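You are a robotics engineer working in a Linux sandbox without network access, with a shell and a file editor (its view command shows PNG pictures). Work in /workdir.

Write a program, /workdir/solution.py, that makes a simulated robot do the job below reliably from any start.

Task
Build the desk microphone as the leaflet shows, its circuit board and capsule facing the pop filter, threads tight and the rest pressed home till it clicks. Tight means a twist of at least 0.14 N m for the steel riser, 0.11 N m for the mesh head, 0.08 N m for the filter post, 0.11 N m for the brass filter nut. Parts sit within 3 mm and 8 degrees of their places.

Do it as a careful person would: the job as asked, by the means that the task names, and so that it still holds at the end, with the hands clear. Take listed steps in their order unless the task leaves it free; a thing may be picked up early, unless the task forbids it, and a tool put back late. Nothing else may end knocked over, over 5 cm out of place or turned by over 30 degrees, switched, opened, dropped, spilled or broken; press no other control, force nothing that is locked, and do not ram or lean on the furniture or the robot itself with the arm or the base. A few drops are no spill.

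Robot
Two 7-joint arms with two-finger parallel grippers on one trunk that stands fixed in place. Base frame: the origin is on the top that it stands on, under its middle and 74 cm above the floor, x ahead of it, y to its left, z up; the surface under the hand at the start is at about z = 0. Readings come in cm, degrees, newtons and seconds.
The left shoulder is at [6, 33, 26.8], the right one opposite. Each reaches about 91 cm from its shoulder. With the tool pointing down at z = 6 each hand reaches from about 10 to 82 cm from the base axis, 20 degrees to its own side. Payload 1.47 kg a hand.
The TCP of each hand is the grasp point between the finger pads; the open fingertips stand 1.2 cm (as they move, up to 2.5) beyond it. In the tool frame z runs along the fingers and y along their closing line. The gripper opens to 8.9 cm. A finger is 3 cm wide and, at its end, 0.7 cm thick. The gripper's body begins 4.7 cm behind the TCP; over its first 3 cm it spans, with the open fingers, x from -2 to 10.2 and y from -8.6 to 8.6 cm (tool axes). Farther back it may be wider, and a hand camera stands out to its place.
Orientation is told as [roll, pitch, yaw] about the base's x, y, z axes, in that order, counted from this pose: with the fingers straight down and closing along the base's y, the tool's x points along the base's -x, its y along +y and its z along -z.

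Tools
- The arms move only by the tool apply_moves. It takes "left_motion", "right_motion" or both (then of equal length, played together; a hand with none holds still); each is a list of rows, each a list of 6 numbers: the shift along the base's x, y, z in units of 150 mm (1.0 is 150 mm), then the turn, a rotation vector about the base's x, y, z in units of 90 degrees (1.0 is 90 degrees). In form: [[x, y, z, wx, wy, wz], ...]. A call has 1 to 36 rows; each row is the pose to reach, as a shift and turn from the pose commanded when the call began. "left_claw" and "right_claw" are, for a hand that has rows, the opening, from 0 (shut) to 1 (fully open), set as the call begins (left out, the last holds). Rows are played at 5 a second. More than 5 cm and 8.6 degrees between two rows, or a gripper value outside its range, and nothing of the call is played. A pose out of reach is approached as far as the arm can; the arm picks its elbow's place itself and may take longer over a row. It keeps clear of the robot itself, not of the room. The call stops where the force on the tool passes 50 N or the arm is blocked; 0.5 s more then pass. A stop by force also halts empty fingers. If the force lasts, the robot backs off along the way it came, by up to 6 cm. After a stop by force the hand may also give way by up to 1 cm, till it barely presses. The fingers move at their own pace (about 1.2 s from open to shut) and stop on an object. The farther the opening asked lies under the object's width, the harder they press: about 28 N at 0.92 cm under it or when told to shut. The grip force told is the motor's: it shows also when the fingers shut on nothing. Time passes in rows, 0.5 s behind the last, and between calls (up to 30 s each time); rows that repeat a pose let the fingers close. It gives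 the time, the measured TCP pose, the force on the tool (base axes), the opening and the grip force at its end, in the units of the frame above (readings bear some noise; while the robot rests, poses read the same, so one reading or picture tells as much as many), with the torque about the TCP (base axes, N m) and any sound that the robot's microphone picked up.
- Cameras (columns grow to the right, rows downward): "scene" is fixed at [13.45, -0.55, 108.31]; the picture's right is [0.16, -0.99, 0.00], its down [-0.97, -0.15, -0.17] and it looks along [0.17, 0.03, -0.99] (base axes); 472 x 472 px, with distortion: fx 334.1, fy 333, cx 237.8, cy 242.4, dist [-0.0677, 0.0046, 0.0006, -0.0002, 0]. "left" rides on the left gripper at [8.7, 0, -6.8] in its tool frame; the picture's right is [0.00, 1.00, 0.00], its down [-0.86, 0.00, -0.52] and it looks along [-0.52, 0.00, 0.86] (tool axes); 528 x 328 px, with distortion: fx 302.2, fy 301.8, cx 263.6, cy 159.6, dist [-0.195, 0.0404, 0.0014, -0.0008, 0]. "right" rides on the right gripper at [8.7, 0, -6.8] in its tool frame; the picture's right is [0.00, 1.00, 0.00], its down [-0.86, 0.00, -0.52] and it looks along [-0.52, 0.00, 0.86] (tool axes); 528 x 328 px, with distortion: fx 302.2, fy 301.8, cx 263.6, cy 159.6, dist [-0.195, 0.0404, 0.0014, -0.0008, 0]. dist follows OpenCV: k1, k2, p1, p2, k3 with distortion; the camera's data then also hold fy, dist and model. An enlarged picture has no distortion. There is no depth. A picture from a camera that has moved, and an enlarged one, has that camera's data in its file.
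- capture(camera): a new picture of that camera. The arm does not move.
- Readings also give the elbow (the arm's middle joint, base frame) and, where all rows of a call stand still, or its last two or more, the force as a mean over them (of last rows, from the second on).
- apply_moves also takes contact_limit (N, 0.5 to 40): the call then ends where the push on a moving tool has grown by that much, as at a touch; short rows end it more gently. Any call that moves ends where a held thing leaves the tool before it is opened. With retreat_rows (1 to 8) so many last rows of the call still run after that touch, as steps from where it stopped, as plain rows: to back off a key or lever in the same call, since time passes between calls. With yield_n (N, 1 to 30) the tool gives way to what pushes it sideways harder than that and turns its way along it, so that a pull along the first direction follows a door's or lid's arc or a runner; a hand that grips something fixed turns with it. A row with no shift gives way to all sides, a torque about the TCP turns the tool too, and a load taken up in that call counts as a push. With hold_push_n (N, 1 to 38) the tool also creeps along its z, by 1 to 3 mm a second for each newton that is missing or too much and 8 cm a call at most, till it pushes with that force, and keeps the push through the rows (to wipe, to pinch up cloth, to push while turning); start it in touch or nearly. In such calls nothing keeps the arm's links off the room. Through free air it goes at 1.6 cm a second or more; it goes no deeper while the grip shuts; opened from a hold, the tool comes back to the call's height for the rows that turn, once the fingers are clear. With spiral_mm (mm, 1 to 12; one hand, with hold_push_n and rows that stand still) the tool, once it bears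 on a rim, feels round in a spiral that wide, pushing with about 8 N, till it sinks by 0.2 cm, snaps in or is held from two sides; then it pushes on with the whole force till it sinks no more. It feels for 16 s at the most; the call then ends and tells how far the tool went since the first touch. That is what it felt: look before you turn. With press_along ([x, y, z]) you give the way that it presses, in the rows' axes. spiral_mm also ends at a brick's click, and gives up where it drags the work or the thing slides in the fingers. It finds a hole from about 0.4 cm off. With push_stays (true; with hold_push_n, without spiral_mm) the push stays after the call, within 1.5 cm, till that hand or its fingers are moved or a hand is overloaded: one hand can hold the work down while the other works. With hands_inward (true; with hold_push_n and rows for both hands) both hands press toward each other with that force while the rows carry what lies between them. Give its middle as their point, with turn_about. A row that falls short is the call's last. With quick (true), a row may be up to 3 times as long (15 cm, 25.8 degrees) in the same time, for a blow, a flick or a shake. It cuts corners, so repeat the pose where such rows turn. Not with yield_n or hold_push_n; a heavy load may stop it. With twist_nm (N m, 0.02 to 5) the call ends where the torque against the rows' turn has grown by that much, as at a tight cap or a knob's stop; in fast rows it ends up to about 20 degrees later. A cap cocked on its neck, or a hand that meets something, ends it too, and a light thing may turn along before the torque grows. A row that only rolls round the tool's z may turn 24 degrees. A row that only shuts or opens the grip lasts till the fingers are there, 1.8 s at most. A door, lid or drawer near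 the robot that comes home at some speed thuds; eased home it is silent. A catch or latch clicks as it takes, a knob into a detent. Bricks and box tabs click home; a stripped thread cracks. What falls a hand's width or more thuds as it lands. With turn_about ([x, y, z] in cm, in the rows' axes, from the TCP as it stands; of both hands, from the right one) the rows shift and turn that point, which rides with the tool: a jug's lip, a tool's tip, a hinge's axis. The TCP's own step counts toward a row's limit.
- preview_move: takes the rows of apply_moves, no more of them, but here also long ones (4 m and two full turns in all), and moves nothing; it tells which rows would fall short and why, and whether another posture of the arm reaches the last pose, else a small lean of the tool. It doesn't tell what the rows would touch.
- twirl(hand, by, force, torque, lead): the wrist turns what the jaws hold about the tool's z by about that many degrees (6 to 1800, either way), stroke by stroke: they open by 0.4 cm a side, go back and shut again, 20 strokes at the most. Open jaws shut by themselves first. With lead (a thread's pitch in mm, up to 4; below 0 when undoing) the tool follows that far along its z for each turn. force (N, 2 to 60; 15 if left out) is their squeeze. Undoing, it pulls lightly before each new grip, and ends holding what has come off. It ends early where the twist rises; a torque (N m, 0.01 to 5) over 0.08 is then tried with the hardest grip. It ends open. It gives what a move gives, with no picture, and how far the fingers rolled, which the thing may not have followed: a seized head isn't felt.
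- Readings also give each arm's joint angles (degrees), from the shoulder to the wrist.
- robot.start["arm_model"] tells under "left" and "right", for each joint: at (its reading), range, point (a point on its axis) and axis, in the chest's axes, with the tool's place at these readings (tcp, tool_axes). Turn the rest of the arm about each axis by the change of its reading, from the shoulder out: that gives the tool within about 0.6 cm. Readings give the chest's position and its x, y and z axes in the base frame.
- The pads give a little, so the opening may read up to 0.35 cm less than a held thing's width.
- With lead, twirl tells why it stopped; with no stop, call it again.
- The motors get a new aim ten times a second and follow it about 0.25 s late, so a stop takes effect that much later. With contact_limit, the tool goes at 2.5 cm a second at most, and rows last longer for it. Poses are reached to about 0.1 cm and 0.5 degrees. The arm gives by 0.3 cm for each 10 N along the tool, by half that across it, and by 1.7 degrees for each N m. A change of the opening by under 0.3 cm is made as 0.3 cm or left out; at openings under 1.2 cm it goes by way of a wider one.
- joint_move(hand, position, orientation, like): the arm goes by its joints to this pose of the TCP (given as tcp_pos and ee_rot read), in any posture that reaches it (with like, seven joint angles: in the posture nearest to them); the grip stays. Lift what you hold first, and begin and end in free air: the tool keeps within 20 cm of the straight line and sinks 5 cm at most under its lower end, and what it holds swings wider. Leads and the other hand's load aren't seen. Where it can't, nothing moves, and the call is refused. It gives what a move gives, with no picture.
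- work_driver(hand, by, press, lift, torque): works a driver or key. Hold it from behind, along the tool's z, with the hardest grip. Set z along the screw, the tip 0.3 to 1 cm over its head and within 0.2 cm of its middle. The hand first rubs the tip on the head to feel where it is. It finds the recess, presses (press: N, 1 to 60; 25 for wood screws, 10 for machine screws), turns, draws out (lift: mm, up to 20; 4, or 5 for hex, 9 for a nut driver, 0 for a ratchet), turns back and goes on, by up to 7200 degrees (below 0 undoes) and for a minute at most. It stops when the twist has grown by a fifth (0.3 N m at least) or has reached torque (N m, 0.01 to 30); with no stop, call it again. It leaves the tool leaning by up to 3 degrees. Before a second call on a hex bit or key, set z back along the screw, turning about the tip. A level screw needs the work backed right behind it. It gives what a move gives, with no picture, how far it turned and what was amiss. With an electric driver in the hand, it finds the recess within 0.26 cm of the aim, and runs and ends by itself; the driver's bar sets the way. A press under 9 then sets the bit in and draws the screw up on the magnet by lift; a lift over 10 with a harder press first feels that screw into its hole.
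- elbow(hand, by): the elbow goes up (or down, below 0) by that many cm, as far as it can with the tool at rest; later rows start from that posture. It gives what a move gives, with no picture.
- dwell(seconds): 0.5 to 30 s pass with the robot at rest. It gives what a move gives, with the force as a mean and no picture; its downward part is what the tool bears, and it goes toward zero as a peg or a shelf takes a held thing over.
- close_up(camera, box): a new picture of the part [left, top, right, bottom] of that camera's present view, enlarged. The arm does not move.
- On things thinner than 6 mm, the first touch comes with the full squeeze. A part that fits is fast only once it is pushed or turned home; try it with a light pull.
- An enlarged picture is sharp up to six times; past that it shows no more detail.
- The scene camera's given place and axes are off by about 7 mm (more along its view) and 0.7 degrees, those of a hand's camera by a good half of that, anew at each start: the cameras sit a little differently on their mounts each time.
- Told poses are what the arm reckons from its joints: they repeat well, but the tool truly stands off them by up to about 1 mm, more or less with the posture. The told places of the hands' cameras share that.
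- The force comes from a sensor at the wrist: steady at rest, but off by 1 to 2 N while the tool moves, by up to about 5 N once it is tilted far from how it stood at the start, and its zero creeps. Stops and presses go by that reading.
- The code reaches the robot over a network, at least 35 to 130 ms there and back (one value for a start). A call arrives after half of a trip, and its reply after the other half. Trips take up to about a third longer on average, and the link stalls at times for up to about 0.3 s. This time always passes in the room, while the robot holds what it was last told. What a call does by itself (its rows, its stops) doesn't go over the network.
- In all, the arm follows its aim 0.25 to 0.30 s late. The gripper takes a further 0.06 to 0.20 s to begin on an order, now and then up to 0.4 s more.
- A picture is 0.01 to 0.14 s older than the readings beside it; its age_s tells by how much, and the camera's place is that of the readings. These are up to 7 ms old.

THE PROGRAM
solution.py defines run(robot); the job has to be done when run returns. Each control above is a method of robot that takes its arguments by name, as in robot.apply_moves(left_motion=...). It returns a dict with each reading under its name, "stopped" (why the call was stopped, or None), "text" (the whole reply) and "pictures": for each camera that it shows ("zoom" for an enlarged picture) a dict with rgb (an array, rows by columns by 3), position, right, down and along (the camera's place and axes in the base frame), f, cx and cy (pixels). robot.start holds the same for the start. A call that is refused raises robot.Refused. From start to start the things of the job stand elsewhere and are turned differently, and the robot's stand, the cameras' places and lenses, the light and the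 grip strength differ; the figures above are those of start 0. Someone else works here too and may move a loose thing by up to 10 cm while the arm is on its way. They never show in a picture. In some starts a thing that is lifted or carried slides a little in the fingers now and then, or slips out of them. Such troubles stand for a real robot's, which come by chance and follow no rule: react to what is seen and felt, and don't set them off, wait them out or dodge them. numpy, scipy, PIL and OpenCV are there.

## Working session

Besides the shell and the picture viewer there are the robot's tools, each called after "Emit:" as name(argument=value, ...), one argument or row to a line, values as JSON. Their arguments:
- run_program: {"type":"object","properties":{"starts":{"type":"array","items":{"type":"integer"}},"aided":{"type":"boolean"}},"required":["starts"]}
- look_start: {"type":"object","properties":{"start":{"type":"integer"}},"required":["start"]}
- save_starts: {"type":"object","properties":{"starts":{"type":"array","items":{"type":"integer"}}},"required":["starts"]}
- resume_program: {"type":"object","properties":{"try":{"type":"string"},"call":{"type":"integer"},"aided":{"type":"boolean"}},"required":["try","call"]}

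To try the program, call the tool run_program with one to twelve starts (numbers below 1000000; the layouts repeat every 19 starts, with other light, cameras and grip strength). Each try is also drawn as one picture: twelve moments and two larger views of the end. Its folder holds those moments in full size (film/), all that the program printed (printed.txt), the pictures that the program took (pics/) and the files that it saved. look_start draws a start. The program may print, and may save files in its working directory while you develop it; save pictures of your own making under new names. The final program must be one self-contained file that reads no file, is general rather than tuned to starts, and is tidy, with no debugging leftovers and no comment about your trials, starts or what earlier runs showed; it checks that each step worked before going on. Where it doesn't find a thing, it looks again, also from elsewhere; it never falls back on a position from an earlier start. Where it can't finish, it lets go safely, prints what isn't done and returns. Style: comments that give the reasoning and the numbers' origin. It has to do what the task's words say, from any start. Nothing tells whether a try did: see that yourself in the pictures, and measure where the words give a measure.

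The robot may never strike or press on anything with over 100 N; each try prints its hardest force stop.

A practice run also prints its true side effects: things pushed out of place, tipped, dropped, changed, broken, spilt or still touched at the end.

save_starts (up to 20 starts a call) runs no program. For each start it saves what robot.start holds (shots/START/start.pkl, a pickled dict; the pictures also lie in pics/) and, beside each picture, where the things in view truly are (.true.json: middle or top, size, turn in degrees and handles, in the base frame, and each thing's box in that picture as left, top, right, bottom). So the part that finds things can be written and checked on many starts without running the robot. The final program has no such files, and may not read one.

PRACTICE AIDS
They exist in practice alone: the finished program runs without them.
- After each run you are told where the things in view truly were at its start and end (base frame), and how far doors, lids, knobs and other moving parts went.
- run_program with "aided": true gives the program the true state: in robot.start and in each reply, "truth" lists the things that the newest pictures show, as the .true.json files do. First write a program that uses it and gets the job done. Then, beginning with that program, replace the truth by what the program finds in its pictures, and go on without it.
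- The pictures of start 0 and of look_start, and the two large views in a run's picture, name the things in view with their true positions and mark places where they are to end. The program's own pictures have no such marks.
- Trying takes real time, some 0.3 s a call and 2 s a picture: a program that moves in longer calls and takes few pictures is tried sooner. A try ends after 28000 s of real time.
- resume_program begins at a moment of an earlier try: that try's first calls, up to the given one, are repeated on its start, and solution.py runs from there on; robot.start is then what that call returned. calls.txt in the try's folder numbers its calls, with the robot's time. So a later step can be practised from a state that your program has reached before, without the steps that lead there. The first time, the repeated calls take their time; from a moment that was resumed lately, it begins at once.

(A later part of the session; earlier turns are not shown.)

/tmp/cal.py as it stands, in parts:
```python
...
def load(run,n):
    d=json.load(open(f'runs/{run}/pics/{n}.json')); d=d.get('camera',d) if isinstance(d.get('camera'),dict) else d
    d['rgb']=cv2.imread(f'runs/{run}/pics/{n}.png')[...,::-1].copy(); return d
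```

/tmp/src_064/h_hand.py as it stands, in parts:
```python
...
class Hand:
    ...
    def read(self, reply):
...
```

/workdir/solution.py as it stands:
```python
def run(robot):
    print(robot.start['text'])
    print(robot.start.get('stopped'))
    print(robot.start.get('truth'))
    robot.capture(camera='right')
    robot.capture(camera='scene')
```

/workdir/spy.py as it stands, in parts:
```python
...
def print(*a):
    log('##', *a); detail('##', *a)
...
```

Emit:
resume_program(
  try="064_start513",
  call=767,
  aided=true,
)

```text
start 513: the program ran to its end; ended at 1320 s after 2 calls; force stops 1, the hardest at 50 N; side effects: dm filter is still touched; picture: runs/065_start513/film.png
truly, at the start (base frame, cm): cast microphone foot middle [40.1, 6.7, 1.4], turned 8.0 degrees; circuit board middle [22.9, 11.4, 2.0], turned -117.0 degrees; blue body sleeve middle [34.0, 32.1, 2.5], turned -63.0 degrees; red trim ring middle [11.5, -12.9, 0.3], turned 95.0 degrees; pop filter middle [39.6, -26.0, 3.9], turned 148.0 degrees; steel riser middle [20.9, 6.2, 1.1], turned 6.0 degrees; shock mount middle [35.5, 41.6, 1.3], turned 99.0 degrees; microphone frame middle [18.6, -2.4, 2.0], turned 58.0 degrees; copper capsule deck middle [27.2, -18.5, 1.4], turned -92.0 degrees; gold capsule middle [52.7, -20.6, 0.7], turned -24.0 degrees; mesh head middle [49.5, -9.1, 2.1], turned 176.0 degrees; filter post middle [57.5, -6.2, 7.2], turned -81.0 degrees; brass filter nut middle [35.0, -5.5, 0.7], turned -67.0 degrees; leaflet middle [65.6, 23.6, 13.3], turned -84.0 degrees
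truly, at the end (base frame, cm): cast microphone foot middle [40.1, 6.7, 1.4], turned 8.0 degrees; blue body sleeve middle [38.4, 5.4, 11.8], turned 154.0 degrees; red trim ring middle [38.3, 5.5, 14.9], turned 79.0 degrees; pop filter middle [39.7, -26.0, 3.9], turned 148.0 degrees; steel riser middle [38.3, 5.5, 4.1], turned 30.0 degrees; shock mount middle [38.3, 5.5, 6.9], turned 107.0 degrees; microphone frame middle [38.3, 5.5, 10.6], turned -171.0 degrees; gold capsule middle [38.3, 5.5, 17.8], turned 7.0 degrees; mesh head middle [38.3, 5.5, 17.9], turned -74.0 degrees; filter post middle [45.3, 12.1, 8.8], turned 27.0 degrees; brass filter nut middle [35.0, -5.5, 0.7], turned -67.0 degrees
truly, parts that move: solder station heat knob turns from 0 (shut) to 270 (open) degrees: 0 at the start, 0 to 0 on the way, 0 at the end
[1.0, 0.0, 0.0], [0.0, 1.0, 0.0], [0.0, 0.0, 1.0]]
stops so far: 1, the hardest at 50 N
stopped in row 5 (right hand): the force on the tool passed its limit at 50 N (the readings are from after the stop); the commanded pose is now the measured one
stopped in row 5 (right hand): the force on the tool passed its limit at 50 N (the readings are from after the stop); the commanded pose is now the measured one
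[{'name': 'cast microphone foot', 'centre': [40.1, 6.7, 1.4], 'size': [16.2, 13.0, 2.7], 'yaw': 8.0, 'tilt': 0, 'foot_top_z': [0.0, 2.7]}, {'name': 'circuit board', 'centre': [38.3, 5.5, 11.8], 'size': [1.6, 2.6, 4.0], 'yaw': -171.0, 'tilt': 0, 'foot_top_z': [9.8, 13.8]}, {'name': 'blue body sleeve', 'centre': [38.4, 5.4, 11.8], 'size': [4.1, 4.1, 5.0], 'yaw': 154.0, 'tilt': 180, 'foot_top_z': [9.3, 14.2]}, {'name': 'red trim ring', 'centre': [38.3, 5.5, 14.9], 'size': [4.2, 4.2, 0.6], 'yaw': 79.0, 'tilt': 0, 'foot_top_z': [14.6, 15.2]}, {'name': 'pop filter', 'centre': [39.7, -26.0, 3.9], 'size': [2.2, 10.0, 7.8], 'yaw': 148.0, 'tilt': 0, 'foot_top_z': [0.0, 7.8]}, {'name': 'steel riser', 'centre': [38.3, 5.5, 4.1], 'size': [2.2, 2.2, 5.0], 'yaw': 30.0, 'tilt': 0, 'foot_top_z': [1.6, 6.6]}, {'name': 'shock mount', 'centre': [38.3, 5.5, 6.9], 'size': [5.8, 5.8, 2.5], 'yaw': 107.0, 'tilt': 0, 'foot_top_z': [5.6, 8.1]}, {'name': 'microphone frame', 'centre': [38.3, 5.5, 10.6], 'size': [3.9, 3.9, 6.6], 'yaw': -171.0, 'tilt': 0, 'foot_top_z': [7.3, 13.9]}, {'name': 'copper capsule deck', 'centre': [38.3, 5.5, 15.3], 'size': [4.0, 4.0, 2.8], 'yaw': -84.0, 'tilt': 0, 'foot_top_z': [13.9, 16.7]}, {'name': 'gold capsule', 'centre': [38.3, 5.5, 17.8], 'size': [1.8, 2.8, 3.8], 'yaw': 7.0, 'tilt': 0, 'foot_top_z': [15.9, 19.7]}, {'name': 'mesh head', 'centre': [38.3, 5.5, 17.9], 'size': [4.1, 4.1, 5.5], 'yaw': -74.0, 'tilt': 0, 'foot_top_z': [15.2, 20.7]}, {'name': 'filter post', 'centre': [45.3, 12.1, 8.8], 'size': [2.8, 2.7, 14.4], 'yaw': 27.0, 'tilt': 0, 'foot_top_z': [1.6, 16.0]}, {'name': 'brass filter nut', 'centre': [35.0, -5.5, 0.7], 'size': [2.1, 2.1, 1.4], 'yaw': -67.0, 'tilt': 0, 'foot_top_z': [0.0, 1.4]}, {'name': 'solder station heat knob', 'centre': [63.0, -49.1, 2.8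], 'handles': [[62.8, -49.1, 2.8]], 'moves': 'turns', 'axis': [0.98, -0.17, 0.0], 'pivot': [63.8, -49.3, 2.8], 'now': 0.0, 'shut_open': [0.0, 270.0]}, {'name': 'solder station', 'centre': [70.2, -55.2, 6.8], 'size': [21.0, 14.6, 13.5], 'yaw': -100.0, 'tilt': 0, 'foot_top_z': [0.0, 13.5]}]
```

```bash
cd /workdir && cp /tmp/final_064.py solution.py && cmp solution.py runs/064_start513/solution.py && echo restored; head -c 2500 runs/065_start513/printed.txt; ls runs/065_start513/pics | tail; uptime
```

```text
restored
time_s: 1320.0
left_tcp_pos: [-22.62, 73.95, 40.8]
left_ee_rot: [0.1, -0.2, -55.2]
left_contact_force: [-0.5, -0.3, 0.0]
left_torque: [0.06, -0.08, 0.01]
left_width: 5.15
left_gripper_force: 0.1
left_joint angles: [-114.5, 7.3, -11.7, 78.5, 1.6, 94.5, -1.2]
left_elbow: [1.39, 40.6, 55.21]
right_tcp_pos: [40.16, -25.24, 10.07]
right_ee_rot: [-0.5, -0.2, 58.0]
right_contact_force: [1.4, 0.0, -0.1]
right_torque: [-0.01, 0.23, -0.04]
right_width: 0.61
right_gripper_force: 0.1
right_joint angles: [10.1, -10.7, 2.9, 152.0, 0.5, 38.2, 134.5]
right_elbow: [5.7, -32.81, 56.6]
right joints allow a turn about the tool's z of: [40.0, -320.0]
chest position: [0.02, 0.0, 26.8]
chest axes: [[1.0, 0.0, 0.0], [0.0, 1.0, 0.0], [0.0, 0.0, 1.0]]
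stops so far: 1, the hardest at 50 N
stopped in row 5 (right hand): the force on the tool passed its limit at 50 N (the readings are from after the stop); the commanded pose is now the measured one
stopped in row 5 (right hand): the force on the tool passed its limit at 50 N (the readings are from after the stop); the commanded pose is now the measured one
[{'name': 'cast microphone foot', 'centre': [40.1, 6.7, 1.4], 'size': [16.2, 13.0, 2.7], 'yaw': 8.0, 'tilt': 0, 'foot_top_z': [0.0, 2.7]}, {'name': 'circuit board', 'centre': [38.3, 5.5, 11.8], 'size': [1.6, 2.6, 4.0], 'yaw': -171.0, 'tilt': 0, 'foot_top_z': [9.8, 13.8]}, {'name': 'blue body sleeve', 'centre': [38.4, 5.4, 11.8], 'size': [4.1, 4.1, 5.0], 'yaw': 154.0, 'tilt': 180, 'foot_top_z': [9.3, 14.2]}, {'name': 'red trim ring', 'centre': [38.3, 5.5, 14.9], 'size': [4.2, 4.2, 0.6], 'yaw': 79.0, 'tilt': 0, 'foot_top_z': [14.6, 15.2]}, {'name': 'pop filter', 'centre': [39.7, -26.0, 3.9], 'size': [2.2, 10.0, 7.8], 'yaw': 148.0, 'tilt': 0, 'foot_top_z': [0.0, 7.8]}, {'name': 'steel riser', 'centre': [38.3, 5.5, 4.1], 'size': [2.2, 2.2, 5.0], 'yaw': 30.0, 'tilt': 0, 'foot_top_z': [1.6, 6.6]}, {'name': 'shock mount', 'centre': [38.3, 5.5, 6.9], 'size': [5.8, 5.8, 2.5], 'yaw': 107.0, 'tilt': 0, 'foot_top_z': [5.6, 8.1]}, {'name': 'microphone frame', 'centre': [38.3, 5.5, 10.6], 'size': [3.9, 3.9, 6.6], 'yaw': -171.0, 'tilt': 0, 'foot_top_z': [7.3, 13.9]}, {'name': 'copper capsule deck', 'centre': [38.3, 5.5, 15.3], 'size': [4.0, 4.0, 2.8], 'yaw': -84.0, 'tilt': 0, 'foot_top_z': [13.9, 16.7]}, {'name': 'gold capsule', 'centre': [38.3, 5.5, 17.8], 'size': [1.8, 2.8, 3.8], 'yaw': 7.0, 'tilt': 0, 'foot_top_z': [15.9, 19.7]}, {'name': 'mesh head', 'centre': [38.3, 5.5, 17.9], 'size': [4.1, 830_right.json
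830_right.png
831_scene.json
831_scene.png
 04:17:19 up 21:52,  0 users,  load average: 0.00, 0.00, 0.00
```

View /workdir/runs/065_start513/film.png

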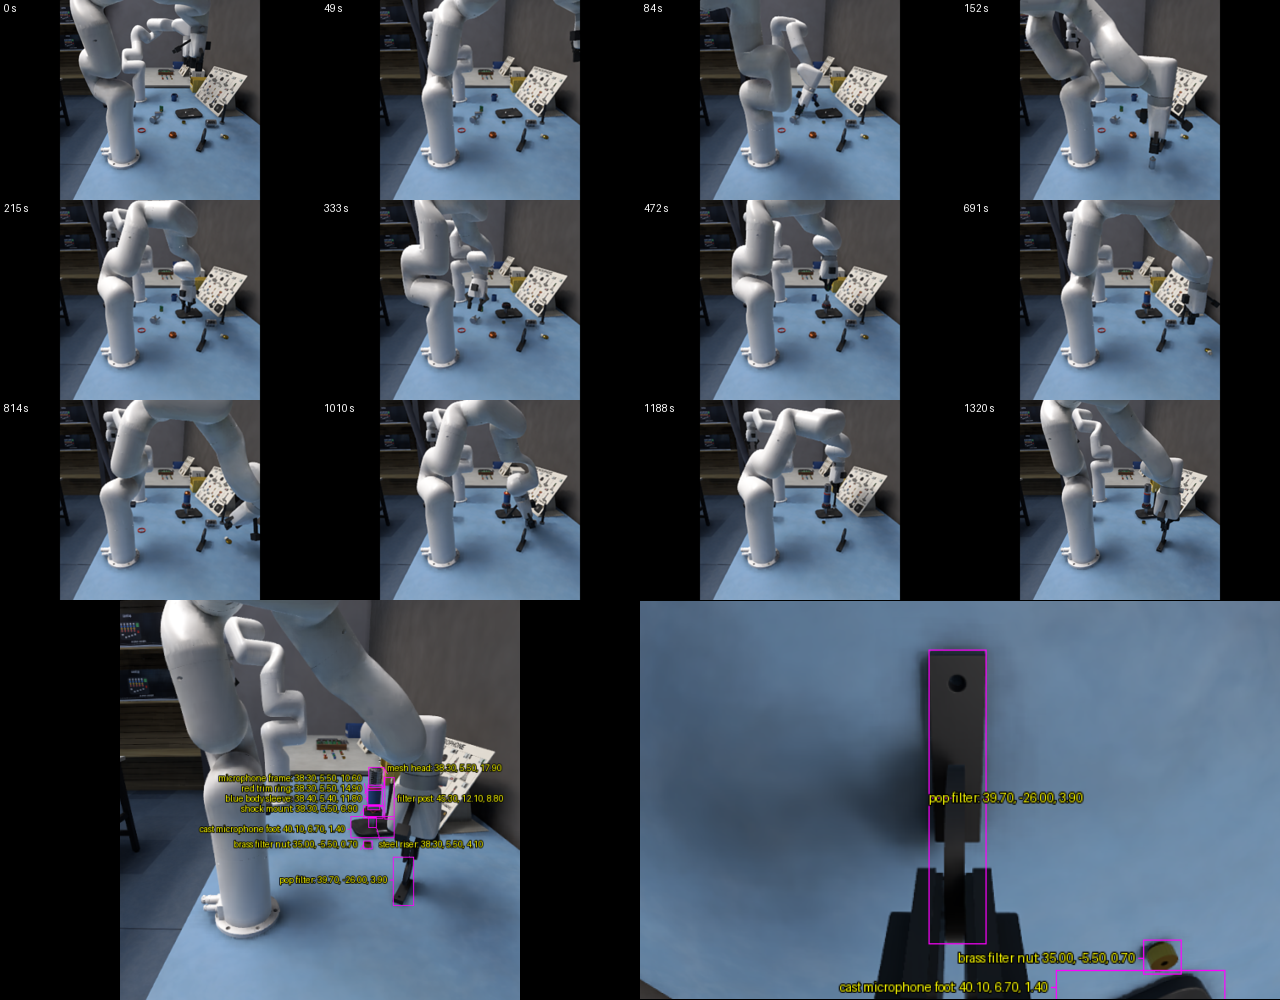

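```bash
cd /workdir && python3 - <<'EOF'
import json, cv2, numpy as np
x, y, yaw = 32.6, -2.1, -94
tiles = []
for n in (457, 458, 497, 498, 508, 549, 550, 618, 619):
    j = f'runs/064_start506/pics/{n}_zoom.json'
    d = json.load(open(j)); d = d.get('camera', d) if isinstance(d.get('camera'), dict) else d
    im = cv2.imread(j[:-5] + '.png')
    R = np.array([d['right'], d['down'], d['along']])
    u = np.array([-np.sin(np.radians(yaw)), np.cos(np.radians(yaw)), 0])
    c = (np.array([x, y, 18.32]) + np.outer([-1.9, 1.9], u) - d['position']) @ R.T
    p = c[:, :2] / c[:, 2:] * d['f'] + [d['cx'], d['cy']]
    if np.abs(p).max() < 5000:
        cv2.line(im, tuple(p[0].round().astype(int)), tuple(p[1].round().astype(int)), (255, 0, 255), 1, cv2.LINE_AA)
    im = cv2.resize(im, (420, 261), interpolation=cv2.INTER_AREA)
    cv2.putText(im, str(n), (3, 14), 0, 0.5, (0, 255, 255), 1); tiles.append(im)
cv2.imwrite('/tmp/m506.png', np.vstack([np.hstack(tiles[i:i + 3]) for i in range(0, 9, 3)]))
EOF
cmp solution.py runs/064_start502/solution.py && python3 -c "import ast;ast.parse(open('/workdir/solution.py').read());print('ok')"; grep -n "open(\|truth\|pickle\|imread" solution.py
```

```text
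ok
```

View /tmp/m506.png

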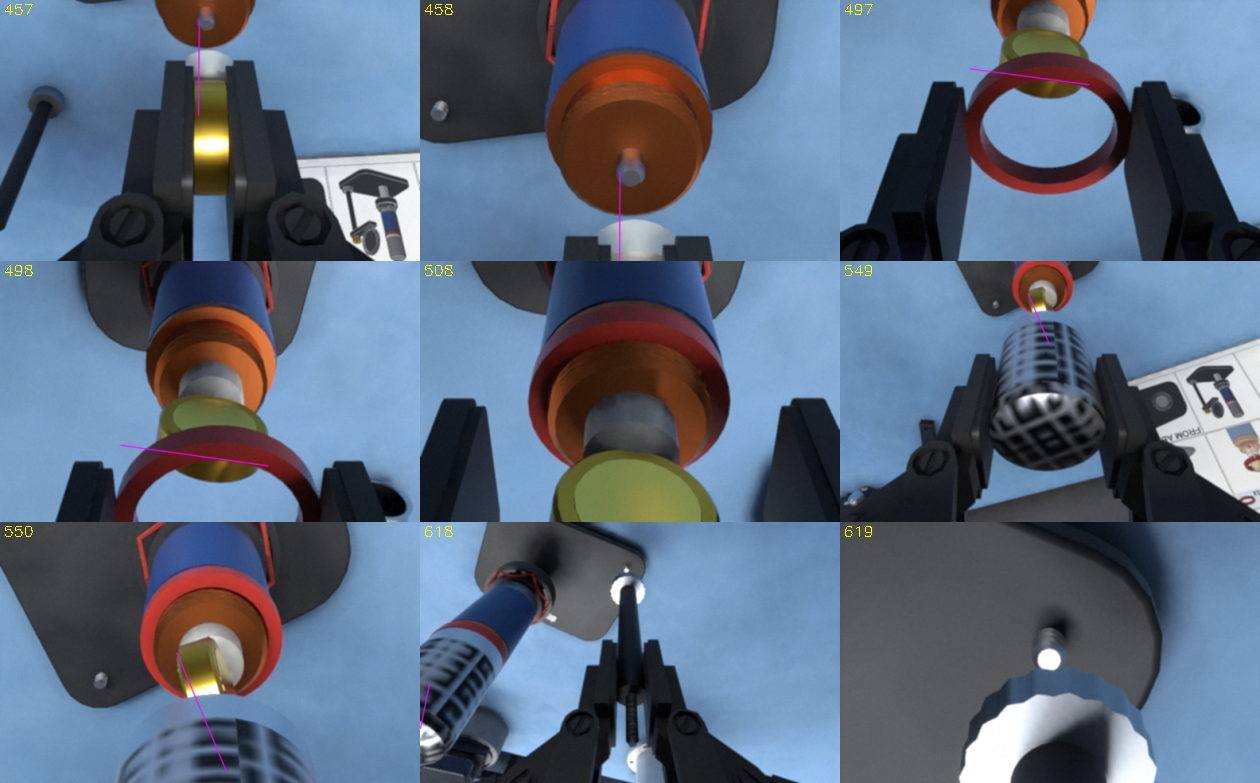

